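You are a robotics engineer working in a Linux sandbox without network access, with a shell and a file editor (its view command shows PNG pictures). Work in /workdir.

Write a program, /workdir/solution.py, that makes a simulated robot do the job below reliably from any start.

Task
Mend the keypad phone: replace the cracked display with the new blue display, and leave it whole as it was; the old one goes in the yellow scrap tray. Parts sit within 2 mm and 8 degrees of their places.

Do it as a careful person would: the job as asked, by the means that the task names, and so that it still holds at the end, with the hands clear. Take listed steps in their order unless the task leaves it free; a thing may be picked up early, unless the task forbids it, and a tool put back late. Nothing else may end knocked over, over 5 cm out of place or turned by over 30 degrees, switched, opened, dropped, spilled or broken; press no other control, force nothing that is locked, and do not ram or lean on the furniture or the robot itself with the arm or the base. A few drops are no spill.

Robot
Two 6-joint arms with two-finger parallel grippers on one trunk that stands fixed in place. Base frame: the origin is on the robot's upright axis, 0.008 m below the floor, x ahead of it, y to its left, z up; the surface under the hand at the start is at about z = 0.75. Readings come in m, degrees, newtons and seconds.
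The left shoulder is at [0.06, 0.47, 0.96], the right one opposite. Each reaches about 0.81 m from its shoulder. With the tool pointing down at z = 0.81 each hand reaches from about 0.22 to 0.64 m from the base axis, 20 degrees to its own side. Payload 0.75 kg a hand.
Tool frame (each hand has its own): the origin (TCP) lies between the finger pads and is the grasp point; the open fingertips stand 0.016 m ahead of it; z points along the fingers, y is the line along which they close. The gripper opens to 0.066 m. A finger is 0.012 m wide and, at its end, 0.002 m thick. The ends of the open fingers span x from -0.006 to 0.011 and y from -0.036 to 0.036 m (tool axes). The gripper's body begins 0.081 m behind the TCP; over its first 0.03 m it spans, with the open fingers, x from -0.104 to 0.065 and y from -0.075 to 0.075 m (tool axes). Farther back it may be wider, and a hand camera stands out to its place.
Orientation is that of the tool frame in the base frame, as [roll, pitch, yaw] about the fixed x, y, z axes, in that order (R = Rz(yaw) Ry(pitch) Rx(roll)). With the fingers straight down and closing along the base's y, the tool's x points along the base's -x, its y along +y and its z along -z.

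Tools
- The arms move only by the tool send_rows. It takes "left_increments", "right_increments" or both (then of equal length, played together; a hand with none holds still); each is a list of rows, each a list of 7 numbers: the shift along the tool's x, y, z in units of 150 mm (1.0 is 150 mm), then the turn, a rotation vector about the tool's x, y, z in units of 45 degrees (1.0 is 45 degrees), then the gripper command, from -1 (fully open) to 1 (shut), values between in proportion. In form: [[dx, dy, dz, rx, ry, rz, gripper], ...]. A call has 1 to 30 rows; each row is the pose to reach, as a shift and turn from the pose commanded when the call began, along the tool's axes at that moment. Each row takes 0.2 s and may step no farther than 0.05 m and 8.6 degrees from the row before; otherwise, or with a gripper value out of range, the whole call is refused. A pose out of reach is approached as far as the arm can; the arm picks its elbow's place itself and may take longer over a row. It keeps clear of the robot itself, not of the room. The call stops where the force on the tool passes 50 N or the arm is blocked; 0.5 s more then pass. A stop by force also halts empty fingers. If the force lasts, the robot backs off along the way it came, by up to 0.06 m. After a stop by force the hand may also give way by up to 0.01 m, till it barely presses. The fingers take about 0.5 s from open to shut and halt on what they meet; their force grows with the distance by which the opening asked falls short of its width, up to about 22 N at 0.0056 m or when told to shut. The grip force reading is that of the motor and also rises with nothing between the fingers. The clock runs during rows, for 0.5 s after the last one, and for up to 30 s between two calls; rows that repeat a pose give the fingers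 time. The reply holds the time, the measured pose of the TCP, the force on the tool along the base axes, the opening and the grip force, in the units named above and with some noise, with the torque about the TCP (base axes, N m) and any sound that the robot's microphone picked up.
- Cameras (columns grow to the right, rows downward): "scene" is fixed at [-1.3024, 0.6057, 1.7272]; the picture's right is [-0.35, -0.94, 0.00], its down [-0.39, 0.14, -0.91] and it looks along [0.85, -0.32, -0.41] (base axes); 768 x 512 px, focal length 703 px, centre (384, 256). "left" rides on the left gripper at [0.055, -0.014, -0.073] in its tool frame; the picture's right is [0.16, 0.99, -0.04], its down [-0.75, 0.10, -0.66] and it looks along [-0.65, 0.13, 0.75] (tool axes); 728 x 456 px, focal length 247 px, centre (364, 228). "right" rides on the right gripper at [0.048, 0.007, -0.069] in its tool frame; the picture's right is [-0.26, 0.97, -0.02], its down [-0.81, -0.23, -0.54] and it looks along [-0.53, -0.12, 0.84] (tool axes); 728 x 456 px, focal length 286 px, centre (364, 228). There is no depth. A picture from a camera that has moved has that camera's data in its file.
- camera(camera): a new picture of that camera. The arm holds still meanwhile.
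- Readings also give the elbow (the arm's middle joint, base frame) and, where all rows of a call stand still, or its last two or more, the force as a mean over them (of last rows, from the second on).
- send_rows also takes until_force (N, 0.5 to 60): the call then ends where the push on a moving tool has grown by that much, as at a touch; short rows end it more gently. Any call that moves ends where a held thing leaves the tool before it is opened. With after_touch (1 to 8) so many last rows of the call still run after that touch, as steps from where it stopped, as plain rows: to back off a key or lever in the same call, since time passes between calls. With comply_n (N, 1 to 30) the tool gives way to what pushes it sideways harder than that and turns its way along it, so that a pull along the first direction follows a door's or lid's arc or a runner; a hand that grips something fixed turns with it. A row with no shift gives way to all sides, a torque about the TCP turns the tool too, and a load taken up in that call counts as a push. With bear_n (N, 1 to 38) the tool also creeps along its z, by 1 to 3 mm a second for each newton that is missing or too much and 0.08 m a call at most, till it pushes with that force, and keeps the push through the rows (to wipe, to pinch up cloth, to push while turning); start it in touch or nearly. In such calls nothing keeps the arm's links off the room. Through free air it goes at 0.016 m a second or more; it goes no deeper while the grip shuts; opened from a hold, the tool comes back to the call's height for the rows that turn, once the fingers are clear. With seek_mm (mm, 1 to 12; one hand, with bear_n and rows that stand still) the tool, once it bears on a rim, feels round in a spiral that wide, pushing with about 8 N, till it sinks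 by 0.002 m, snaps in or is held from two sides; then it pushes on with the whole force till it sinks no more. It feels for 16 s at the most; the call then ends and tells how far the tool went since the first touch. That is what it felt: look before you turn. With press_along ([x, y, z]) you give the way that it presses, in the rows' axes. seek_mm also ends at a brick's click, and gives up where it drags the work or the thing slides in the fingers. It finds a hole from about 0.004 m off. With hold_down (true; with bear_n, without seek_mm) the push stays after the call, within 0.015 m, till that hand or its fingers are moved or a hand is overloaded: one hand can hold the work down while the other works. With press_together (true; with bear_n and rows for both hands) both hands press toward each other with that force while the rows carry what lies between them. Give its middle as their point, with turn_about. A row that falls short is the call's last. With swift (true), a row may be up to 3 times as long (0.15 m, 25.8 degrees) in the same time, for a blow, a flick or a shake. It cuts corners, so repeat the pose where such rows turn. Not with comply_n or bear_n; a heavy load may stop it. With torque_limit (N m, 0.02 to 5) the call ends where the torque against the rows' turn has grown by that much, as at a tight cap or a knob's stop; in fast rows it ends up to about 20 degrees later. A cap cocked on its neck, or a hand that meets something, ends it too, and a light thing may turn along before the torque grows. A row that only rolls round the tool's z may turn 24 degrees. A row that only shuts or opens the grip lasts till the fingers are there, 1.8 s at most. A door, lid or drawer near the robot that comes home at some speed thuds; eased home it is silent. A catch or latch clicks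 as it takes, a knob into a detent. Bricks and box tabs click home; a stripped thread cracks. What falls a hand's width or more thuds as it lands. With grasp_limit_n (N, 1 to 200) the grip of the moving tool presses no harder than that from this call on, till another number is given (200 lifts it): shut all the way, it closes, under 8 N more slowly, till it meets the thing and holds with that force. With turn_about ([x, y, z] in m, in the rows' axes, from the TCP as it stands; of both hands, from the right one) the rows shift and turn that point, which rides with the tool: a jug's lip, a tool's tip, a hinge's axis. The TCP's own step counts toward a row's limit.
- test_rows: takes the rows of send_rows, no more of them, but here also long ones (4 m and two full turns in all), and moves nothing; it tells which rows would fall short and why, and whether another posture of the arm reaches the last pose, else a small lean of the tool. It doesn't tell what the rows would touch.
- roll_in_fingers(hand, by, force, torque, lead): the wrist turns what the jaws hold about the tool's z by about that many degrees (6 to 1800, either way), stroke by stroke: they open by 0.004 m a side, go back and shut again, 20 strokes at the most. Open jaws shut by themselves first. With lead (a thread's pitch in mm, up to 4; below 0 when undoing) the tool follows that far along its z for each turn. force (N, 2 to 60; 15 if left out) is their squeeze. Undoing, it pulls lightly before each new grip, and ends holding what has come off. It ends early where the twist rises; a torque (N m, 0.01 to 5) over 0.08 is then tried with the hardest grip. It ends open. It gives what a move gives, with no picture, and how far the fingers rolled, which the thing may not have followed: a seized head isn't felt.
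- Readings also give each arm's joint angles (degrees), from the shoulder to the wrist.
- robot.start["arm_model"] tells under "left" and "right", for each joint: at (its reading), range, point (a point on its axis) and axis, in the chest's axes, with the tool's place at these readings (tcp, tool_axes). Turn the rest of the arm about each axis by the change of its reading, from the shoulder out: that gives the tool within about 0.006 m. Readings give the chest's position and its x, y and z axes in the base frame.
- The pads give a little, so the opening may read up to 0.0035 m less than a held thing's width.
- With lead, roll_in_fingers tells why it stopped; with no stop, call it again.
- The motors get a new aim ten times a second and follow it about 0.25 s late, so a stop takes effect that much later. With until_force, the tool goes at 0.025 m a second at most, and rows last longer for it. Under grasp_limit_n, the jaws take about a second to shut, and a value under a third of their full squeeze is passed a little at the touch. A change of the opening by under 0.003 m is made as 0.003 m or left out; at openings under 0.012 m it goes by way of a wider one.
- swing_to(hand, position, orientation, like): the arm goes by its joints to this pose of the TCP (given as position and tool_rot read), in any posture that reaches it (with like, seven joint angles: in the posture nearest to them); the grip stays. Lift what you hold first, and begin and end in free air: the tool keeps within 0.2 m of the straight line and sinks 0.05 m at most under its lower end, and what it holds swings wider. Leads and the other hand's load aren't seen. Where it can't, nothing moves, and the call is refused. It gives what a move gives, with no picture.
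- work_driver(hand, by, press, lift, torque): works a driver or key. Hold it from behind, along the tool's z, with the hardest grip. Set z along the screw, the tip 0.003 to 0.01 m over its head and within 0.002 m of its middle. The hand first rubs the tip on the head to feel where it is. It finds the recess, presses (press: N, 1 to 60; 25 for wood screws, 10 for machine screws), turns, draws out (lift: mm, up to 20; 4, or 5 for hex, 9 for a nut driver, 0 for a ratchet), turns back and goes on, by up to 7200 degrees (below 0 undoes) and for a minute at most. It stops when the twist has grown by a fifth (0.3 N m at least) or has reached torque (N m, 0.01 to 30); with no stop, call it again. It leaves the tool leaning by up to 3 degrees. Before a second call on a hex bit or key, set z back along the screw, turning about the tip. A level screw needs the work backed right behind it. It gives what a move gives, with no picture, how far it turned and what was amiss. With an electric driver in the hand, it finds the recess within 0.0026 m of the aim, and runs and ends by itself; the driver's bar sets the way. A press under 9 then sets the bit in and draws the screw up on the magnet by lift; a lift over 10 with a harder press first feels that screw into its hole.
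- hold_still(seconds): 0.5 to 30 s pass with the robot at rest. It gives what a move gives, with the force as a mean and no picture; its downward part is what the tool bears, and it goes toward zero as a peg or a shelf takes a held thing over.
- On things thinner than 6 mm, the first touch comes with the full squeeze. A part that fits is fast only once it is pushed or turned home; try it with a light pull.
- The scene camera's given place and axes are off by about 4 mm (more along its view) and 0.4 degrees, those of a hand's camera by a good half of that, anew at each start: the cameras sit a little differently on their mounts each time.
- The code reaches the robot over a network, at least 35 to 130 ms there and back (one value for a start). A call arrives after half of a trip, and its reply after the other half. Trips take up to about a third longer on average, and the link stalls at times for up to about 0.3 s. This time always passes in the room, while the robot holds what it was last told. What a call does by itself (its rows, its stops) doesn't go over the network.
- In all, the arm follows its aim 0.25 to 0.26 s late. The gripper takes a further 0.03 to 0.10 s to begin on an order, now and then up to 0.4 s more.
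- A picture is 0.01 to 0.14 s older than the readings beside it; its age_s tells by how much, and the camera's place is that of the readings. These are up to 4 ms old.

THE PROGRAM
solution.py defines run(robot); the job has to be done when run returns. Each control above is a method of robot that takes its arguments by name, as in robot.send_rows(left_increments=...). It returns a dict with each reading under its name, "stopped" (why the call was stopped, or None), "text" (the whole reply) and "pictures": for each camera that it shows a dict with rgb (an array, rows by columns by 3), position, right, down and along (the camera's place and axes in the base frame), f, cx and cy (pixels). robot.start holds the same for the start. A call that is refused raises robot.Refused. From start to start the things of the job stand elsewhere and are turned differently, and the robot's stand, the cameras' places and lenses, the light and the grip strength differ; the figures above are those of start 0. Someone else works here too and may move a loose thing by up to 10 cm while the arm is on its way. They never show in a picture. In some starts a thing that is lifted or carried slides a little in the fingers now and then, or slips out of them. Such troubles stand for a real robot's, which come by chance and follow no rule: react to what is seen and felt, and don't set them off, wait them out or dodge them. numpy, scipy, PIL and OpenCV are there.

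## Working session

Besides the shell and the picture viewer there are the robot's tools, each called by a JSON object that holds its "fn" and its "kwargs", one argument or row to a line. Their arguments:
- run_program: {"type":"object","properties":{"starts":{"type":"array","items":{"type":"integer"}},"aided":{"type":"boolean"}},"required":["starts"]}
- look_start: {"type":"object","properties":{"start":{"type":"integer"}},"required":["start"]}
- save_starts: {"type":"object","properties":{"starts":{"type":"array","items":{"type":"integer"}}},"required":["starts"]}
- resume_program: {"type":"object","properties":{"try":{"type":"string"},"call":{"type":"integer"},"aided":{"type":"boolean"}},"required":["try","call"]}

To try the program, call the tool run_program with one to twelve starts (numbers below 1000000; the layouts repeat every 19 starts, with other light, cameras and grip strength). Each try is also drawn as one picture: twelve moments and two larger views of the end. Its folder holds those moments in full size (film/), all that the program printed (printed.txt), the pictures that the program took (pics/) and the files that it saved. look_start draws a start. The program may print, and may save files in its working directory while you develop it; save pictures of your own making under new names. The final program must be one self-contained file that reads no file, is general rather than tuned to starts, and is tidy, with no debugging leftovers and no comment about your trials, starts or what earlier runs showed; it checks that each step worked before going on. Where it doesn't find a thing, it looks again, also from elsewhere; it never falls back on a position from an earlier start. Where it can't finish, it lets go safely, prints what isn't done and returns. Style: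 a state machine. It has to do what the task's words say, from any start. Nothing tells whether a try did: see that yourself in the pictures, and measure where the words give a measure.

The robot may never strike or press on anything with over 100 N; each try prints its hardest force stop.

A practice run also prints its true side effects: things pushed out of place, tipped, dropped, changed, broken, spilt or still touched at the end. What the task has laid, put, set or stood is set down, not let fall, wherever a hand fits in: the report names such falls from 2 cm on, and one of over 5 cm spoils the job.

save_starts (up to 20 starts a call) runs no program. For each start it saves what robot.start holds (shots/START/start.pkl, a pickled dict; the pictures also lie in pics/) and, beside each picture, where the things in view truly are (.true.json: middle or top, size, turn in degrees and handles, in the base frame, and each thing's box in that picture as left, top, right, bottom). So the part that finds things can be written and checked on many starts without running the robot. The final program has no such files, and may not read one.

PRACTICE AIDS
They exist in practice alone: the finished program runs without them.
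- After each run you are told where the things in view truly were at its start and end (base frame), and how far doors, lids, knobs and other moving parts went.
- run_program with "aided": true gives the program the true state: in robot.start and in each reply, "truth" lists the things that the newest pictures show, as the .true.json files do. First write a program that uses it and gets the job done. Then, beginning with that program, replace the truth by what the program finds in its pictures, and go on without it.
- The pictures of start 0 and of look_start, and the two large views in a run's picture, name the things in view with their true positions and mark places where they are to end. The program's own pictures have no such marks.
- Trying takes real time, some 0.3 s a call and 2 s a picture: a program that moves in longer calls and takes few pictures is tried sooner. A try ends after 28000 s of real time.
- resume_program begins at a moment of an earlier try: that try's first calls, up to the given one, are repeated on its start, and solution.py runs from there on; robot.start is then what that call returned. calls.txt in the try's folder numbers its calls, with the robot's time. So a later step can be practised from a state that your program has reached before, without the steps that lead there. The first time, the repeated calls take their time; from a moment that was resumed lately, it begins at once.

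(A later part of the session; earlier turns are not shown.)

```bash
cd /workdir && cat src/g_job.py
```

```text
# ---------------------------------------------------------------- the job

# Expected errors of a guessed pose: across, in height, in tilt and in yaw.
ROUGH = (15 * MM, 20 * MM, 3 * DEG, 10 * DEG)
LYING = (6 * MM, 6 * MM, 0.7 * DEG, 8 * DEG)
LOOSE = (4 * MM, 4 * MM, 6 * DEG, 5 * DEG)
CLOSE = (2 * MM, 2 * MM, 0.5 * DEG, 1 * DEG)
# Views of the closed phone for calibration: distance, yaw, lean and roll.
FAR_VIEWS = [(0.14, 0, 0, 0), (0.12, 40, 5, 0), (0.12, -40, 5, 0)]
NEAR_VIEWS = [(0.06, -60, 0, 0), (0.06, 0, 0, 14), (0.07, 0, 20, 0), (0.06, 0, 0, -14), (0.06, 60, 0, 0)]
CARRY_HEIGHT = 44 * MM
TOUCH, HOLD, PUSH, PULL, PRESS = 5, 14, 22, 28, 38      # newtons
MOST_SETBACKS, MOST_STEPS = 8, 400


class Place(enum.Enum):
    TABLE = "on the table"
    TRAY = "in the scrap tray"
    PHONE = "in the phone"


State = enum.Enum("State", "FIND_PHONE CALIBRATE SURVEY PLAN GRIP PULL BRACE LIFT PARK SCRAP INSERT PRESS "
                           "CHECK NEXT RECOVER SEARCH GIVE_UP FINISH END")


class Job:
    """The state machine: each state is the method of its name, and gives the next state."""

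    def __init__(self, robot):
        self.robot, self.sounds = robot, []
        self.arms = [Arm(robot, name, self.sounds) for name in ("left", "right")]
        self.high = min(arm.hand[2, 3] for arm in self.arms)
        self.set_scale(np.array([0.97, 0.97, 0.88]))
        self.main = self.helper = self.arm = self.phone = self.table = self.tray = self.board = None
        self.grasp = self.width = self.then = None
        self.pulling, self.setbacks, self.bad_widths, self.heard_before = False, 0, [], 0

    def set_scale(self, scale):
        self.scale = scale
        self.cover, self.keypad, self.clamp, self.old, self.new = self.parts = make_parts(scale)
        self.closed = (HOLDER + CLOSED_CASE).scaled(scale) + self.keypad.seated
        self.todo = [(self.cover, Place.TABLE), (self.keypad, Place.TABLE), (self.clamp, Place.TABLE),
                     (self.old, Place.TRAY), (self.new, Place.PHONE), (self.clamp, Place.PHONE),
                     (self.keypad, Place.PHONE), (self.cover, Place.PHONE)]

    @property
    def part(self):
        return self.todo[0][0]

    @property
    def place(self):
        return self.todo[0][1]

    def run(self):
        state = State.FIND_PHONE
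        state = vars(self).pop('resumed', state)  #DEV
        for step in itertools.count():
            if state is State.END:
                return
            if step == MOST_STEPS:
                state = State.GIVE_UP
            dbg_state(self, state)  #DEV
            try:
                state = getattr(self, state.name.lower())()
            except (Setback, self.robot.Refused) as trouble:
                print(f"Setback: {trouble}")
                state = self.after_setback(state)

    def after_setback(self, state):
        self.setbacks += 1
        if state in (State.GIVE_UP, State.FINISH):
            return State.FINISH if state is State.GIVE_UP else State.END
        if self.setbacks > MOST_SETBACKS:
            return State.GIVE_UP
        if self.board is None:
            return State.FIND_PHONE if self.table is None else State.SURVEY
        return State.RECOVER

    # Getting about

    def withdraw(self, arm):
        aside = shift(0.30, 0.75 * arm.shoulder[1], self.high) @ DOWN
        if norm(gap(arm.hand, aside)[:3]) > 0.03:
            arm.go(shift(z=np.clip(self.high - 0.2 - arm.hand[2, 3], 0.03, 0.08)) @ arm.hand)
            arm.go(aside, pace=0.04)

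    def use(self, arm):
        self.arm = arm
        self.withdraw(self.arms[arm is self.arms[0]])

    def travel(self, goal, above=20 * MM):
        """Go low over the things to a point above the goal."""
        arm, level = self.arm, self.table.height + CARRY_HEIGHT
        if arm.hand[2, 3] < level - 3 * MM:
            arm.go(shift(z=level - arm.hand[2, 3]) @ arm.hand, pace=0.008)
        arm.go(shift(z=max(level - goal[2, 3], above)) @ goal, pace=0.02)
        arm.aim_at(goal)

    # Finding things

    def sight_phone(self, view, heights, near, radius):
        return view.search(self.closed, (RED, origin_of(self.cover.seat), 20 * MM), heights, near, radius, ROUGH)

    def first_views(self):
        for arm in self.arms:
            yield arm.look()
        for x, y in ((0.24, 0.05), (0.24, 0.16), (0.34, 0.05)):
            for arm in self.arms:
                self.use(arm)
                arm.go(shift(x, np.sign(arm.shoulder[1]) * y, self.high) @ DOWN)
                yield arm.look()

    def find_phone(self):
        for view in self.first_views():
            sighting = self.sight_phone(view, self.high - np.arange(0.14, 0.40, 0.02), np.array([0.4, 0]), 0.35)
            if sighting:
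                self.phone = levelled(sighting.frame)
                self.main, self.helper = sorted(self.arms, key=lambda arm: norm(arm.shoulder - origin_of(self.phone)))
                return State.CALIBRATE
        raise Setback("the phone is not to be seen")

    def study_phone(self, arm):
        """Calibrate an arm on the closed phone, whose size is measured on the way. Gives the phone's pose."""
        self.use(arm)
        phone, views, frames = self.phone, [], []
        heading = np.arctan2(*(origin_of(phone) - arm.shoulder)[1::-1])
        for plan in (FAR_VIEWS, NEAR_VIEWS):
            for distance, yaw, lean, roll in plan:
                arm.go(arm.vantage(origin_of(phone), distance, heading / 3 + yaw * DEG, lean * DEG, roll * DEG))
                view = arm.look()
                sighting = view.fit(self.closed, phone, ROUGH) or self.sight_phone(
                    view, phone[2, 3] + np.arange(-0.04, 0.06, 0.012), origin_of(phone), 0.1)
                if sighting:
                    views.append(view)
                    frames.append(sighting.frame)
                    phone = levelled(sighting.frame)
            if len(views) < len(plan) - 1:
                raise Setback(f"the {arm.name} camera lost sight of the phone")
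            for _ in range(2):
                phone, growth = arm.calibrate(views, frames, self.closed)
                self.set_scale(self.scale * growth)
                frames = [view.fit(self.closed, phone, CLOSE).frame for view in views]
        print('   ', arm.name, 'res %.2f' % arm.residual, len(views), 'scale', self.scale * 100, 'phone', origin_of(phone) / MM)  #DEV
        return phone

    def calibrate(self):
        self.phone = seen_by_helper = self.study_phone(self.helper)
        self.phone = self.study_phone(self.main)
        self.helper.base = self.phone @ inv(seen_by_helper)
        self.table = Table(self.phone[2, 3] + TABLE_LEVEL * self.scale[2])
        for part in self.parts:
            part.frame = self.phone @ part.seat
        return State.SURVEY

    def mistaken(self, view, part, sighting):
        """Whether something else has been taken for a display: the new one's glass is plain and blue."""
        streaks, blue = view.glass(sighting.frame)
        if part in (self.old, self.new): print('      glass %.2f %.2f match %.2f' % (streaks, blue, sighting.matched), part.name)  #DEV
        return part is (self.old if streaks < 0.13 and blue > 0.1 else self.new)

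    def spot(self, view, part, near, radius):
        """Look for a part that lies on the table or on something low."""
        heights = self.table.height + part.size[2] + np.array([0, 10, 20, 30]) * MM
        for _ in range(2):
            sighting = view.search(part.shape, part.key, heights, near, radius, LYING)
            if not (sighting and self.mistaken(view, part, sighting)):
                return sighting
            view.mask(part.corners(sighting.frame))
        return None

    def overviews(self, arm):
        """Views of an arm's side of the table, from other places after each setback."""
        self.use(arm)
        if arm.grip > -1:
            arm.set_fingers(FULL_OPENING)
        x, first, height = [(0.29, 0.02, 0.22), (0.33, 0.06, 0.17), (0.26, 0.03, 0.25)][self.setbacks // 2 % 3]
        for y in first + np.array([0, 0.16, 0.32]):
            arm.go(shift(x, np.sign(arm.shoulder[1]) * y, self.table.height + height) @ spin(y=10 * DEG) @ DOWN)
            yield arm.look()

    def look_for(self, part):
        """Map the table anew, and find the part and the tray on it."""
        views = [view for arm in sorted(self.arms, key=lambda arm: arm is not self.arm) for view in self.overviews(arm)]
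        self.table.forget()
        for view in views:
            self.table.note_bare(view)
            self.table.note_yellow(view)
        tray = self.table.tray()
        self.tray = self.tray if tray is None else tray
        dbg_map(self)  #DEV
        if self.tray is None:
            raise Setback("the scrap tray is not to be seen")
        found = list(filter(None, (self.spot(view, part, origin_of(view.hand), 0.32) for view in views)))
        if not found:
            raise Setback(f"the {part.name} is not to be seen")
        part.frame = levelled(max(found, key=lambda sighting: sighting.matched * sighting.in_view).frame)

    def survey(self):
        self.look_for(self.new)
        self.board = self.new.frame
        return State.PLAN

    def search(self):
        self.look_for(self.part)
        return State.PLAN

    def sight_part(self, view):
        """Find the part where it lies under the hand. Tells whether it is about where it was thought to be."""
        part = self.part
        sighting = view.fit(part.shape, part.frame, LOOSE)
        if not sighting or sighting.matched < 0.7:
            sighting = self.spot(view, part, origin_of(part.frame), 0.14) or sighting
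            sighting = view.fit(part.shape, sighting.frame, LOOSE)
        dbg_fit('take', part.frame, sighting)  #DEV
        if not sighting:
            raise Setback(f"the {part.name} is not where it was")
        frame = sighting.frame if tilt_of(sighting.frame) > 4 * DEG else levelled(sighting.frame)
        moved, part.frame = gap(part.frame, frame), frame
        return norm(moved[:3]) < 15 * MM and norm(moved[3:]) < 10 * DEG

    def sight_held(self):
        """Measure how the part sits in the fingers. Gives the view."""
        self.expect_held()
        part, view = self.part, self.arm.look()
        guesses = (view.hand @ shift(x * MM) @ spin(y=turn * DEG) @ inv(self.grasp)
                   for turn in (0, 12, -12) for x in (0, 5, -5))
        expected = view.hand @ inv(self.grasp)
        held = max((view.fit(part.shape, guess, LOOSE) for guess in guesses),
                   key=lambda sighting: sighting.matched - 0.5 * norm(gap(expected, sighting.frame)[3:]))
        dbg_fit('held', expected, held)  #DEV
        if held:
            self.grasp = inv(held.frame) @ view.hand
        part.frame = view.hand @ inv(self.grasp)
        return view

    def sight_body(self, view, guess):
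        """The pose of the phone's body, by what shows of it beside the part."""
        beside = {self.cover: self.keypad.seated, self.keypad: self.clamp.seated}
        body = view.fit(beside.get(self.part, KEYPAD_POCKET.scaled(self.scale)), guess, CLOSE, (6, 4, 3, 2, 2))
        dbg_fit('body', guess, body)  #DEV
        return body.frame if body.in_view > 0.15 and body.matched > 0.7 else guess

    def off_seat(self, body):
        """The part's pose as seen from its seat in the body."""
        return inv(body @ self.part.seat) @ self.part.frame

    def at_seat(self):
        return norm(origin_of(self.off_seat(self.phone))) < 6 * MM

    # Choosing

    def tray_pose(self, arm, grasp):
        """The best pose for the cracked display in the tray, and its cost."""
        yaws = np.arange(0, 360, 15) * DEG
        frames = self.tray @ shift(z=self.old.size[2]) @ pose(rotation(yaws[:, None] * [0, 0, 1]))
        across = (inv(self.tray) @ frames @ grasp)[:, 1, 1] ** 2
        costs = arm.strain(frames @ grasp) + 1.5 * across
        return frames[costs.argmin()], costs.min()

    def plan(self):
        """Choose arm and grasp; where none serves for the whole way, the part goes by way of the table."""
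        part, options = self.part, []
        turns = range(4) if part in (self.old, self.new) else (0, 2)
        for arm, quarters, lean in itertools.product([self.main] if self.at_seat() else self.arms,
                                                     turns, range(-24, 25, 4)):
            grasp, width = part.grasp(quarters, lean * DEG), part.size[1 - quarters % 2]
            cost = arm.strain(part.frame @ grasp) + (lean / 10) ** 2 + (quarters > 0) + 9 * self.bad_widths.count(width)
            options.append((cost + 12, arm, grasp, width, State.PARK))
            if self.place is Place.TRAY:
                options.append((cost + self.tray_pose(arm, grasp)[1], arm, grasp, width, State.SCRAP))
            if self.place is Place.PHONE and arm is self.main and quarters == 0:
                options.append((cost + arm.strain(self.phone @ part.seat @ grasp), arm, grasp, width, State.INSERT))
        cost, arm, self.grasp, self.width, self.then = min(options, key=lambda option: option[0])
        if np.isinf(cost):
            raise Setback(f"the {part.name} is out of reach")
        print('   ', arm.name, 'cost %.1f' % cost, 'yaw %.0f' % (yaw_of(self.grasp @ DOWN) / DEG), 'lean %.0f' % (180 - tilt_of(self.grasp) / DEG), self.then)  #DEV
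        self.use(arm)
        return State.GRIP

    def free_spot(self):
        """A pose for the part on the bare table, within reach of the arm that needs it next."""
        part, table = self.part, self.table
        taken = table.under(self.phone, HOLDER_SIZE * self.scale) | table.under(self.board, 2 * self.new.size)
        taken |= np.roll(~table.bare & (table.points[..., 0] > self.phone[0, 3] + 0.08), -9, axis=0)
        for other in self.parts:
            if other is not part:
                taken |= table.under(other.frame, other.size)
        taker = self.main
        if self.place is Place.TRAY:
            taker = min(self.arms, key=lambda arm: norm(arm.shoulder - origin_of(self.tray)))
        for margin in (16 * MM, 6 * MM, 0):
            room = part.size + 14 * MM + margin + 24 * MM * np.abs(self.grasp[:3, 1])
            frames = table.spots(room, taken) @ shift(z=part.size[2])
            way = origin_of(frames) - origin_of(self.phone)
            costs = (self.arm.strain(frames @ self.grasp) + 8 * norm(way, axis=1)
                     + np.minimum(*(taker.strain(frames @ part.grasp(0, lean * DEG)) + lean / 10 for lean in (0, 12))))
            if self.place is Place.TABLE:
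                costs += 3 * np.isfinite(self.helper.strain(frames @ part.grasp(0, 20 * DEG)))
            if np.isfinite(costs).any() and costs.min() < (np.inf if margin == 0 else 7):
                print('    spot', origin_of(frames[costs.argmin()]) / MM, 'yaw %.0f cost %.1f margin %.0f' % (yaw_of(frames[costs.argmin()]) / DEG, costs.min(), margin / MM))  #DEV
                return frames[costs.argmin()]
        raise Setback(f"there is no room for the {part.name} on the table")

    # Taking a part

    def holding(self):
        return self.arm.grip > 0.99 and self.arm.opening > 15 * MM

    def expect_held(self):
        if not self.holding():
            raise Setback(f"the {self.part.name} slipped out of the fingers")

    def grip(self):
        arm, part = self.arm, self.part
        self.travel(part.frame @ self.grasp, above=35 * MM)
        arm.set_fingers(self.width + 14 * MM)
        for clearance in (7 * MM, 3 * MM):
            if not self.sight_part(arm.look()):
                return State.PLAN
            arm.aim_at(part.frame @ self.grasp)
            if arm.off_line > 0.8 * MM or arm.height > part.depth + RUN_UP:
                arm.settle(part.depth + clearance, 0.8 * MM)
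        if self.at_seat(): print('    was', fmt(gap(np.eye(4), self.off_seat(self.sight_body(LASTVIEW, self.phone)))))  #DEV
        arm.creep(0, TOUCH)
        if arm.height < 1.2 * MM:
            arm.set_fingers(0)
        print('    width %.1f for %.1f' % (arm.opening / MM, self.width / MM), fmt(gap(arm.goal, arm.hand)))  #DEV
        if abs(arm.opening - self.width) > 4 * MM:
            arm.set_fingers(self.width + 14 * MM)
            self.bad_widths.append(self.width)
            raise Setback(f"the fingers didn't get hold of the {part.name}")
        self.grasp = inv(part.frame) @ arm.hand
        self.pulling = part.clicks and self.at_seat()
        arm.aim_at(arm.hand)
        return State.PULL if self.pulling else State.LIFT

    def pull(self):
        """Pull a part out of its catch. If the phone's body comes along, push it back into its holder."""
        arm = self.arm
        if arm.height < 4 * MM:
            arm.creep(4.5 * MM, PULL)
        body = self.sight_body(self.sight_held(), shift(z=arm.height / 3) @ self.phone)
        print('    apart', fmt(gap(np.eye(4), self.off_seat(body))), 'height %.1f' % (arm.height / MM)); truths('body')  #DEV
        if self.off_seat(body)[2, 3] > 2 * MM:
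            self.pulling = False
            return State.LIFT
        came_along = body[2, 3] - self.phone[2, 3] > arm.height / 2
        if not came_along or self.setbacks > MOST_SETBACKS:
            raise Setback(f"the {self.part.name} doesn't come off")
        self.setbacks += 1
        arm.creep(-3 * MM, PUSH)
        arm.ease()
        return State.BRACE

    def brace(self):
        """Pull again while the other hand holds the phone down at its lower end."""
        helper = self.helper
        level = self.keypad.seat[2, 3] if self.part is self.cover else 0
        helper.set_fingers(8 * MM)
        *way, goal = helper.way_beside(self.main, origin_of(self.phone @ shift(-42 * MM * self.scale[0], 0, level)))
        passed = []
        try:
            for hand in [shift(z=0.06) @ way[0]] + way:
                helper.go(hand, pace=0.01 if passed else 0.03)
                passed.append(hand)
            helper.aim_at(goal)
            helper.creep(-10 * MM, HOLD)
            print('    helper', fmt(gap(helper.goal, helper.hand)), helper.force); helper.look(); self.main.look()  #DEV
            self.main.creep(3 * MM, PULL)
            helper.creep(helper.height + 4 * MM, TOUCH)
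        finally:
            for hand in reversed(passed):
                helper.go(hand, pace=0.01)
            self.withdraw(helper)
        return State.PULL

    def lift(self):
        arm = self.arm
        if arm.height < self.part.size[2]:
            arm.creep(self.part.size[2], HOLD)
        self.expect_held()
        if arm.height < 3 * MM:
            self.release()
            raise Setback(f"the {self.part.name} is stuck")
        return self.then

    # Putting a part down

    def release(self):
        arm = self.arm
        self.part.frame = levelled(arm.hand @ inv(self.grasp))
        arm.ease()
        arm.set_fingers(arm.opening + 8 * MM)
        arm.steer(*[arm.on_line(arm.height + rise * MM, 1) for rise in (2, 6, 10, 14)])

    def set_down(self, frame):
        arm = self.arm
        arm.aim_at(frame @ self.grasp)
        arm.settle(8 * MM, 2.5 * MM)
        arm.creep(-8 * MM, TOUCH)
        self.expect_held()
        print('    touch', fmt(gap(arm.goal, arm.hand)), arm.force)  #DEV
        if arm.height > 4 * MM:
            self.table.bare &= ~self.table.under(frame, self.part.size)
            raise Setback(f"something is in the way of the {self.part.name}")
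        self.release()

    def park(self):
        frame = self.free_spot()
        self.travel(frame @ self.grasp)
        self.sight_held()
        self.set_down(frame)
        return State.NEXT if self.place is Place.TABLE else State.PLAN

    def scrap(self):
        arm, part = self.arm, self.part
        for _ in range(4):
            self.travel(self.tray_pose(arm, self.grasp)[0] @ self.grasp, above=40 * MM)
            view = self.sight_held()
            view.mask(part.corners(part.frame))
            self.table.note_yellow(view)
            tray = self.table.tray()
            if tray is None:
                self.park()
                return State.SEARCH
            moved, self.tray = norm(gap(self.tray, tray)[:3]), tray
            dbg_map(self)  #DEV
            frame, cost = self.tray_pose(arm, self.grasp)
            if np.isinf(cost):
                return State.PARK
            if moved < 12 * MM:
                break
        self.set_down(frame)
        view = arm.look()
        self.sight_part(view)
        seen, colours = view.colours(carried(part.frame, Outline(0, 0, 0, 62, 50, 8, GOLD).points))
        print('    yellow %.2f' % is_yellow(*colours)[seen].mean()); truths('cracked', 'scrap tray')  #DEV
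        if is_yellow(*colours)[seen].sum() < 0.6 * seen.sum():
            raise Setback(f"the {part.name} doesn't lie in the tray")
        return State.NEXT

    def insert(self):
        """Lower the part onto its seat, again and again until it sinks in."""
        arm, part = self.arm, self.part
        self.travel(self.phone @ part.seat @ self.grasp)
        self.heard_before = len(self.sounds)
        for attempt in range(9):
            if attempt % 3 == 0:
                arm.settle(part.size[2] + 6 * MM, 1.5 * MM)
                view = self.sight_held()
                view.mask(part.corners(part.frame))
                if part is not self.cover:
                    self.phone = self.sight_body(view, self.phone)
                goal = self.phone @ part.seat @ self.grasp
                if arm.spare_reach(goal) < 10 * MM or (part.seat @ self.grasp)[2, 3] < -0.3 * MM:
                    return State.PARK
                arm.aim_at(goal)
            arm.settle(part.rim + 2.5 * MM, 0.5 * MM)
            arm.creep(-2 * MM, TOUCH)
            print('    peck', fmt(gap(arm.goal, arm.hand)), arm.force, self.sounds[self.heard_before:])  #DEV
            sunk = arm.height < (1.6 if part.clicks else 0.6) * MM
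            if part.clicks and not self.clicked() and (sunk or attempt % 3 == 2):
                arm.creep(-2 * MM, PUSH)
                print('    push', fmt(gap(arm.goal, arm.hand)), arm.force, self.sounds[self.heard_before:])  #DEV
            if sunk or self.clicked():
                break
        self.expect_held()
        self.release()
        return State.CHECK

    def clicked(self):
        return self.sounds[self.heard_before:][-1:] == ["snap"]

    def press(self):
        """Press the part home with the fingertips on its two side rails."""
        arm, part = self.arm, self.part
        hand = part.frame @ pose(self.grasp[:3, :3])
        arm.aim_at(hand)
        arm.set_fingers(part.size[1] - 7 * MM)
        arm.settle(4 * MM, 0.6 * MM)
        arm.creep(-4 * MM, PRESS)
        print('    press', fmt(gap(arm.goal, arm.hand)), arm.force, arm.opening, self.sounds[self.heard_before:])  #DEV
        arm.ease()
        arm.go(shift(z=15 * MM) @ hand, pace=0.005)
        if not self.clicked():
            raise Setback(f"the {part.name} doesn't click home")
        return State.NEXT

    def check(self):
        """See that the part sits in its seat, and that no catch has been left open."""
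        arm, part = self.arm, self.part
        arm.set_fingers(FULL_OPENING)
        view = arm.look()
        self.phone = self.sight_body(view, self.phone)
        sighting = view.fit(part.shape, self.phone @ part.seat, LOOSE)
        dbg_fit('check', self.phone @ part.seat, sighting); truths('body', part.name[-6:] if part is not self.new else 'new')  #DEV
        if not sighting:
            raise Setback(f"the {part.name} is not in its seat")
        part.frame = sighting.frame
        off = part.corners(self.off_seat(self.phone)) - part.corners(np.eye(4))
        print('    off', np.abs(off[:, :2]).max() / MM, off[:, 2].max() / MM)  #DEV
        if not self.clicked() and (np.abs(off[:, :2]).max() > 2 * MM or off[:, 2].max() > (3 if part.clicks else 1.3) * MM):
            raise Setback(f"the {part.name} sits askew")
        open_catches = sum(later.clicks for later, place in self.todo[1:] if place is Place.PHONE)
        if part.clicks and (not self.clicked() or self.sounds.count("pop") - self.sounds.count("snap") > open_catches):
            return State.PRESS
        return State.NEXT

    def next(self):
        self.todo.pop(0)
        self.setbacks, self.bad_widths = 0, []
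        return State.PLAN if self.todo else State.FINISH

    # When something has gone wrong, and the end

    def let_go(self):
        """Lower what the hand holds until it rests, and open the fingers."""
        self.arm.aim_at(self.arm.hand)
        self.arm.creep(self.table.height - self.arm.hand[2, 3], TOUCH)
        self.release()
        self.pulling = False

    def recover(self):
        if self.pulling:
            self.let_go()
        self.arm.go(shift(z=15 * MM) @ self.arm.hand, pace=0.005)
        if self.holding():
            return State.PARK
        return State.SEARCH if self.arm.grip > 0.99 or self.setbacks % 2 == 0 else State.PLAN

    def give_up(self):
        print("Not done: " + "; ".join(f"{part.name} {place.value}" for part, place in self.todo))
        if self.arm is not None and self.holding():
            self.let_go()
        return State.FINISH

    def finish(self):
        for arm in self.arms:
            self.withdraw(arm)
        return State.END


def run(robot):
    Job(robot).run()
```

```bash
cd /workdir && cat src/e_arm.py src/f_table.py
```

```text
# ---------------------------------------------------------------- an arm

JOINTS = [0, 1, 3, 4, 5, 6]
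FULL_OPENING = 0.066
TIP = shift(3.0 * MM, 0, 15.1 * MM)          # the hand's frame: between the very ends of the fingers
DOWN = spin(y=np.pi)
GRIPPER_CORNERS = np.array([(-107, 0, -110), (62, 0, -110), (35, 75, -110), (35, -75, -110)]) * MM
TRUNK_FRONT, TRUNK_TOP = 0.175, 0.84
# Calibration: joint offsets, sag under gravity, and the camera's error on its mount.
CALIBRATION_SPREAD = np.array([2 * DEG] * 6 + [1 * DEG] * 3 + [3 * MM] * 3 + [0.3 * DEG] * 3)
# A joint comes to rest about DROOP off its aim, and short of it by PLAY in the direction it was going.
DROOP = np.radians([0, 0.7, -0.2, 0, 0.1, 0])
PLAY = np.radians([0.13, 0.8, 0.25, 0.22, 0.2, 0.2])
STIFFNESS = np.array([150, 300, 250, 100, 200, 10])     # N m per radian
# Turns per metre of rise for the joints that an upright move would leave idle within their play.
IDLE_TURNS = np.radians([16, 0, -40, 0, 0, 24])
RUN_UP = 14 * MM
STEP = 2 * MM


def gripper_balls(opening):
    """The middles and radii of balls that hold the gripper and its camera, all but the fingertips."""
    fingers = [(x, side * (opening / MM / 2 + y), z, radius)
               for x, y, z, radius in ((-3, 10, -45, 15), (-6, 20, -88, 26)) for side in (1, -1)]
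    body = [(50, 0, -92, 24), (-80, 0, -115, 32), (0, 25, -125, 42), (0, -25, -125, 42), (0, 0, -190, 40)]
    balls = np.array(fingers + body) * MM
    return balls[:, :3], balls[:, 3]


class Arm:
    """Kinematics, calibration and basic moves. Poses are those of the fingertips, as they truly are."""

    def __init__(self, robot, name, sounds):
        self.robot, self.name, self.sounds = robot, name, sounds
        start = robot.start
        model = start["arm_model"][name]
        chest = pose(square_axes(start["chest axes"]), start["chest position"])
        axes = np.array(model["axis"])[JOINTS] @ chest[:3, :3].T
        self.axes = axes / norm(axes, axis=1, keepdims=True)
        self.pivots = carried(chest, np.array(model["point"])[JOINTS])
        self.limits = np.radians(model["range"])[JOINTS]
        self.zero = np.radians(model["at"])[JOINTS]
        self.rest = chest @ pose(square_axes(model["tool_axes"]), model["tcp"]) @ TIP
        self.wrist = carried(inv(self.rest), self.pivots[4:5])
        self.length = norm(self.pivots[2] - self.pivots[1]) + norm(self.pivots[4] - self.pivots[2])
        self.calibration, self.base = np.zeros(15), np.eye(4)
        self.joints = self.zero
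        self.read(start)
        self.aim, self.grip, self.droop = self.joints, -1.0, DROOP
        self.goal = self.foot = self.rise = self.give = None
        self.mount = inv(self.forward(self.joints)) @ camera_frame(start["pictures"][name])

    # Kinematics

    def forward(self, joints):
        turns = rotation((joints - self.zero)[..., None] * self.axes)
        links = pose(turns, self.pivots - np.einsum("...ij,...j->...i", turns, self.pivots))
        hand = self.rest
        for joint in range(5, -1, -1):
            hand = links[..., joint, :, :] @ hand
        return hand

    def jacobian(self, joints):
        hands = self.forward(joints + 1e-5 * np.eye(7, 6))
        turns = Rotation.from_matrix(hands[:6, :3, :3] @ hands[6, :3, :3].T).as_rotvec()
        return np.hstack([origin_of(hands[:6]) - origin_of(hands[6]), turns]).T * 1e5

    def solve(self, hand, joints):
        for _ in range(30):
            error = gap(self.forward(joints), hand)
            if np.abs(error).max() < 1e-6:
                break
            slope = self.jacobian(joints)
            step = np.linalg.solve(slope.T @ slope + 1e-4 * np.eye(6), slope.T @ error)
            joints = joints + step * min(1, 0.25 / (np.abs(step[:5]).max() + 1e-9))
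        return np.append(joints[:5], wrapped(joints[5]))

    def sag(self, joints, calibration):
        levers = np.sin(np.cumsum(joints[..., [1, 2, 4]], -1))
        moments = levers @ [[0.7, 0, 0], [0.5, 1, 0], [0.1, 0.2, 1]]
        return calibration[:6] + (moments * calibration[6:9]) @ np.eye(6)[[1, 2, 4]]

    def hand_at(self, joints):
        return self.base @ self.forward(joints + self.sag(joints, self.calibration))

    def joints_for(self, hand, near=None):
        near = self.joints if near is None else near
        true = self.solve(inv(self.base) @ hand, near)
        return true - self.sag(true - self.sag(true, self.calibration), self.calibration)

    def eye_in_hand(self, calibration=None):
        calibration = self.calibration if calibration is None else calibration
        return nudged(self.mount, calibration[..., 9:])

    @property
    def hand(self):
        return self.hand_at(self.joints)

    @property
    def shoulder(self):
        return carried(self.base, self.pivots)[1]

    def spare_reach(self, hand):
        return self.length - norm(carried(hand, self.wrist)[..., 0, :] - self.shoulder, axis=-1)

    def strain(self, hands):
        """How awkward each of these poses is for fine work; infinite where it can't be done."""
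        outward = (origin_of(hands) - self.shoulder)[..., :2]
        twist = np.abs(wrapped(np.arctan2(-hands[..., 1, 0], -hands[..., 0, 0])
                               - np.arctan2(outward[..., 1], outward[..., 0])))
        spare = self.spare_reach(hands)
        clear = carried(hands, GRIPPER_CORNERS)[..., 0].min(-1) > TRUNK_FRONT + 15 * MM
        return np.where(clear & (spare > 20 * MM) & (twist < 163 * DEG),
                        (40 * MM / np.maximum(spare, MM)) ** 2 + (1 + hands[..., 0, 0]), np.inf)

    def way_beside(self, other, point):
        """Poses that bring the fingertips in from the side and down on a point under the other hand."""
        angles = list(itertools.product(range(-90, 91, 10), range(-65, -39, 5), range(-30, 31, 10)))
        ends = pose(Rotation.from_euler("ZYZ", angles, degrees=True).as_matrix(), point) @ DOWN
        stops = np.array([(0, 130, 30), (0, 85, 25), (0, 40, 22), (0, 0, 20), (0, 0, 0)]) * MM
        ways = pose(origin=stops * [1, np.sign(self.shoulder[1]), 1]) @ ends[:, None]
        (mine, radii), (theirs, their_radii) = gripper_balls(self.opening), gripper_balls(other.opening)
        mine, theirs = carried(ways, mine), carried(other.hand, theirs)
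        room = (np.min([(norm(mine[..., None, :] - theirs, axis=-1) - their_radii).min(-1),
                        np.maximum(mine[..., 0] - TRUNK_FRONT, mine[..., 2] - TRUNK_TOP),
                        mine[..., 2] - point[2] + 10 * MM], axis=0) - radii).min((1, 2))
        room = np.minimum(room, self.spare_reach(ends) - 15 * MM)
        for least_room, margin, most_roll, least_bend in ((2, 4, 115, 25), (-8, 4, 150, 20), (-8, 1, 150, 13)):
            for index in np.argsort(-room)[:np.sum(room > least_room * MM)]:
                joints = self.joints_for(ends[index])
                free = np.abs(joints - self.limits.mean(1)) < np.diff(self.limits)[:, 0] / 2 - margin * DEG
                if free.all() and abs(joints[3]) < most_roll * DEG and joints[4] > least_bend * DEG:
                    print('    brace', angles[index], room[index] / MM, joints / DEG)  #DEV
                    return ways[index]
        raise Setback(f"there is no room for the {self.name} hand beside the other")

    # Talking to the robot

    def read(self, reply):
        name = self.name
        axes = Rotation.from_euler("xyz", reply[name + "_tool_rot"], degrees=True).as_matrix()
        self.joints = self.solve(pose(axes, reply[name + "_position"]) @ TIP,
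                                 np.radians(reply[name + "_joint angles"])[JOINTS])
        self.force = np.array(reply[name + "_contact_force"])
        self.opening = reply[name + "_grip_width"]

    def listen(self, reply):
        self.sounds += re.findall("snap|pop", str(reply.get("heard")))

    def look(self):
        reply = self.robot.camera(camera=self.name)
        self.listen(reply)
        return View(self, reply["pictures"][self.name])

    def send(self, hands, aim):
        """Run through these poses, one a row; the last belongs to the joint angles aim."""
        last = self.forward(self.aim)
        for chunk in np.array_split(np.array(hands), (len(hands) + 21) // 22):
            steps = TIP @ inv(last) @ chunk @ inv(TIP)
            turns = Rotation.from_matrix(steps[:, :3, :3]).as_rotvec() / (45 * DEG)
            rows = np.c_[origin_of(steps) / 0.15, turns, np.full(len(steps), self.grip)]
            reply = self.robot.send_rows(**{self.name + "_increments": rows.tolist()})
            self.read(reply)
            self.listen(reply)
            if reply["stopped"] or "out of reach" in reply["text"]:
                self.aim = self.joints
                raise Setback(f"the {self.name} arm was stopped: {reply['stopped'] or 'out of reach'}")
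            last = chunk[-1]
        self.aim = aim

    # Moves

    def steer(self, *aims):
        """Run through these joint aims, one a row; a long step is cut into several."""
        rows = []
        for last, aim in zip((self.aim,) + aims, aims):
            step = gap(self.forward(last), self.forward(aim))
            rows.extend(np.linspace(last, aim, int(max(norm(step[:3]) / 0.04, norm(step[3:]) / (7 * DEG))) + 2)[1:])
        self.send(self.forward(np.array(rows)), aims[-1])

    def glide(self, aim, pace):
        """Go straight to new joint aims, pace metres a row, turning the wrist the way its limits allow."""
        ends = origin_of(self.forward(np.array([self.aim, aim])))
        axes = self.forward(np.linspace(self.aim, aim, 21))[:, :3, :3]
        turn = 20 * Rotation.from_matrix(axes[1:] @ np.swapaxes(axes[:-1], 1, 2)).magnitude().max()
        count = int(max(norm(ends[1] - ends[0]) / pace, turn / (7 * DEG))) + 2
        hands = pose(self.forward(np.linspace(self.aim, aim, count))[:, :3, :3], np.linspace(*ends, count))
        self.send(list(hands[1:]) + [hands[-1]], aim)

    def go(self, hand, pace=0.03):
        """Go to a pose, to within a few mm."""
        if self.spare_reach(hand) < 5 * MM:
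            raise Setback(f"the {self.name} arm can't reach there")
        goal = self.joints_for(hand)
        aim = goal - self.droop + np.clip(goal - self.joints, -PLAY, PLAY)
        self.glide(np.clip(aim, self.limits[:, 0] + DEG, self.limits[:, 1] - DEG), pace)

    def set_fingers(self, opening):
        self.grip = float(np.clip(1 - 2 * opening / FULL_OPENING, -1, 1))
        self.steer(*[self.aim] * 4)

    # Fine moves, along the upright line through a goal

    def aim_at(self, goal):
        self.goal, self.foot = goal, self.joints_for(goal)
        slope = self.jacobian(self.foot)
        self.give = slope[2] / STIFFNESS
        self.rise = IDLE_TURNS.copy()
        self.rise[[1, 3, 4]] = np.linalg.solve(slope[:3, [1, 3, 4]], [0, 0, 1] - slope[:3] @ IDLE_TURNS)
        if tilt_of(goal @ DOWN) > 35 * DEG or norm(slope[3:] @ self.rise) > 0.2 * DEG / MM:
            self.rise = np.linalg.solve(slope, np.eye(6)[2])

    @property
    def height(self):
        return self.hand[2, 3] - self.goal[2, 3]

    @property
    def off_line(self):
        return norm(gap(self.hand, self.goal)[:2])

    def on_line(self, height, way):
        """The aim that brings the hand to this height, going up (way 1) or down (way -1)."""
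        return self.foot + height * self.rise - self.droop + way * PLAY * np.sign(self.rise)

    def settle(self, height, tolerance, tries=6):
        """Come down to this height, the same way each time, and learn the droop until the line is met."""
        for attempt in range(tries):
            if self.off_line > 5 * MM or abs(self.height - height) > RUN_UP:
                self.glide(self.on_line(height + RUN_UP, 1), 0.02)
            self.steer(*[self.on_line(height + share * RUN_UP, 1) for share in (0.3, 0.7, 1)],
                       *[self.on_line(height + share * RUN_UP, -1) for share in np.linspace(1, 0, 8)])
            error = self.joints - self.foot - height * self.rise
            self.droop = self.droop + np.clip(error, -DEG, DEG) * (0.7 if self.off_line > 1.5 * MM else 0.3)
            dbg('settle', self, height)  #DEV
            if self.off_line < tolerance * (1 + attempt / tries) and abs(self.height - height) < 2 * MM:
                break

    def creep(self, height, force):
        """Go to this height in short steps, leaning straight on what is in the way with up to this force."""
        way, effort = np.sign(height - self.height), 0.0
        while way * (height - self.height) > 0.6 * MM and effort < force + 5:
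            start = self.height
            step = min(way * (height - start) / 2, STEP)
            self.steer(self.on_line(start + way * step, way) + way * effort * self.give)
            dbg('creep %.1f' % effort, self, start + way * step)  #DEV
            if way * (self.height - start) > 0.25 * MM:
                effort *= 0.8
            elif -way * self.force[2] < force:
                effort += 0.6 + min(effort / 2, 2.5)
            else:
                break

    def ease(self):
        """Take the push off the hand where it stands."""
        self.steer(self.joints - self.droop - 0.5 * PLAY * np.sign(self.rise))

    def vantage(self, point, distance, yaw, lean=0.0, roll=0.0):
        """A pose that shows the point between the fingertips; it leans back as far as reach demands."""
        eye = origin_of(self.eye_in_hand())
        ahead = eye + ([6 * MM, 0, 0] - eye) * (1 - distance / eye[2])
        hand = spin(z=yaw) @ spin(x=roll) @ spin(y=-lean) @ DOWN @ shift(*-ahead)
        axis = np.cross(point - self.shoulder, [0, 0, 1])
        for tilt in np.arange(0, 45, 2) * DEG:
            leaning = pose(rotation(axis / norm(axis) * tilt), point) @ hand
            if self.spare_reach(leaning) > 25 * MM:
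                break
        return leaning

    # Calibration

    def finger_edges(self, views):
        """The open fingers' outline, which stands out in the mean of several views."""
        mean = copy.copy(views[0])
        mean.rgb = np.mean([view.rgb for view in views], axis=0)
        mean.log, mean.clear = np.log(mean.rgb + 12), np.ones_like(mean.clear)
        shape = finger_shape(mean.opening)
        offsets = np.array(list(itertools.product(range(-6, 7), range(-6, 7), range(-14, 15, 2)))) * MM
        frames = mean.eye @ pose(origin=offsets) @ inv(mean.eye) @ mean.hand
        guess = frames[mean.likeness(shape, frames, 2.0).argmax()]
        sighting = mean.fit(shape, guess, (3 * MM, 3 * MM, 0.4 * DEG, 0.4 * DEG), (3, 2, 2))
        if not sighting:
            raise Setback(f"the {self.name} camera doesn't show its fingers clearly")
        return mean.edges(shape, sighting.frame, 2)[0]

    def calibrate(self, views, frames, shape):
        """Adjust joints and camera until all views agree on one level shape. Gives its pose and growth."""
        edges = [view.edges(shape, frame, 2)[0] for view, frame in zip(views, frames)]
        fingers = self.finger_edges(views)
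        joints = np.array([view.joints for view in views])
        start = levelled(inv(self.base) @ frames[-1])

        def unpack(values):
            calibration, step, growth, wobble = np.split(values, [15, 19, 21])
            frame = nudged(start, np.r_[step[:3], 0, 0, step[3]])
            return calibration, frame, 1 + growth[[0, 0, 1]], wobble.reshape(-1, 6)

        def misses(values):
            calibration, frame, growth, wobble = unpack(values)
            eye = self.eye_in_hand(calibration)
            eyes = inv(frame) @ self.forward(joints + self.sag(joints, calibration) + wobble) @ eye
            return np.concatenate([e.misses(at, growth) for e, at in zip(edges, eyes)] + [fingers.misses(eye)])

        spread = np.r_[CALIBRATION_SPREAD, [0.1] * 6, [0.06 * DEG] * joints.size]
        values = np.r_[self.calibration, np.zeros(len(spread) - 15)]
        for width in (200, 1):
            values = robust_fit(misses, values, spread, width, 3)
        if np.median(np.abs(misses(values))) > 0.6:
            raise Setback(f"the views of the {self.name} camera don't agree")
        self.calibration, frame, growth, _ = unpack(values)
        self.residual = np.median(np.abs(misses(values)))  #DEV
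        self.base = np.eye(4)
        for view in views:
            view.refresh()
        return frame, growth


# ---------------------------------------------------------------- the table

CELL = 4 * MM
TRAY_SIZE = np.array([105, 80, 20]) * MM
TRAY_FLOOR = 4 * MM


def is_yellow(red, green, blue):
    return (np.minimum(red, green) - blue > 0.35) & (np.abs(red - green - 0.15) < 0.3)


def box_mean(cells, size, yaw):
    """For each cell, the mean over a box of this size and yaw around it."""
    reach = np.arange(-25, 26) * CELL
    local = np.stack(np.meshgrid(reach, reach, indexing="ij"), -1) @ spin(z=yaw)[:2, :2]
    box = np.all(np.abs(local) <= size[:2] / 2, -1)
    return cv2.filter2D(np.float32(cells), -1, np.float32(box) / box.sum(), borderType=cv2.BORDER_CONSTANT)


class Table:
    """A map of the table top: where it is bare, and where it is yellow."""

    def __init__(self, height):
        self.height = height
        x, y = np.meshgrid(np.arange(0.18, 0.68, CELL), np.arange(-0.6, 0.6, CELL), indexing="ij")
        self.points = np.stack([x, y, np.full_like(x, height)], -1)
        self.forget()

    def forget(self):
        self.bare = np.zeros(self.points.shape[:2], bool)
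        self.yellow = np.zeros(self.points.shape[:2])

    def colours(self, view, height):
        seen, colours = view.colours(self.points + [0, 0, height])
        steep = norm(self.points - origin_of(view.eye), axis=-1) < 1.7 * (view.eye[2, 3] - self.height)
        return seen & steep, colours

    def note_bare(self, view):
        seen, (red, green, _) = self.colours(view, 0)
        if seen.any():
            greenish = seen & (green - red > np.percentile((green - red)[seen], 85) - 0.11)
            self.bare |= greenish & (green > np.median(green[greenish]) - 0.7)

    def note_yellow(self, view):
        votes = []
        for height in (TRAY_FLOOR, TRAY_SIZE[2]):
            seen, colours = self.colours(view, height)
            votes.append(seen * np.where(is_yellow(*colours), 1, -1))
        votes = np.min(votes, axis=0)
        self.yellow = np.where(votes != 0, votes, self.yellow)

    def under(self, frame, size):
        local = carried(inv(levelled(frame)), self.points)
        return np.all(np.abs(local[..., :2]) <= size[:2] / 2, -1)

    def tray(self):
        """The middle of the tray's floor, with x along its long side; None if it is not on the map."""
        yaws = np.arange(0, 180, 10) * DEG
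        scores = np.array([box_mean(self.yellow, TRAY_SIZE, yaw) for yaw in yaws])
        if scores.max() < 0.3:
            return None
        turn, row, column = np.nonzero(scores > scores.max() - 0.04)
        yaw = np.angle(np.exp(2j * yaws[turn]).sum()) / 2
        return shift(*self.points[row, column].mean(0)) @ shift(z=TRAY_FLOOR) @ spin(z=yaw)

    def spots(self, size, taken):
        """Poses on the table at which a box of this size finds room."""
        free = (cv2.medianBlur(np.uint8(self.bare), 3) > 0) & ~taken
        return np.concatenate([pose(spin(z=yaw)[:3, :3], self.points[box_mean(free, size, yaw) > 0.999])
                               for yaw in np.arange(-90, 91, 15) * DEG])
```

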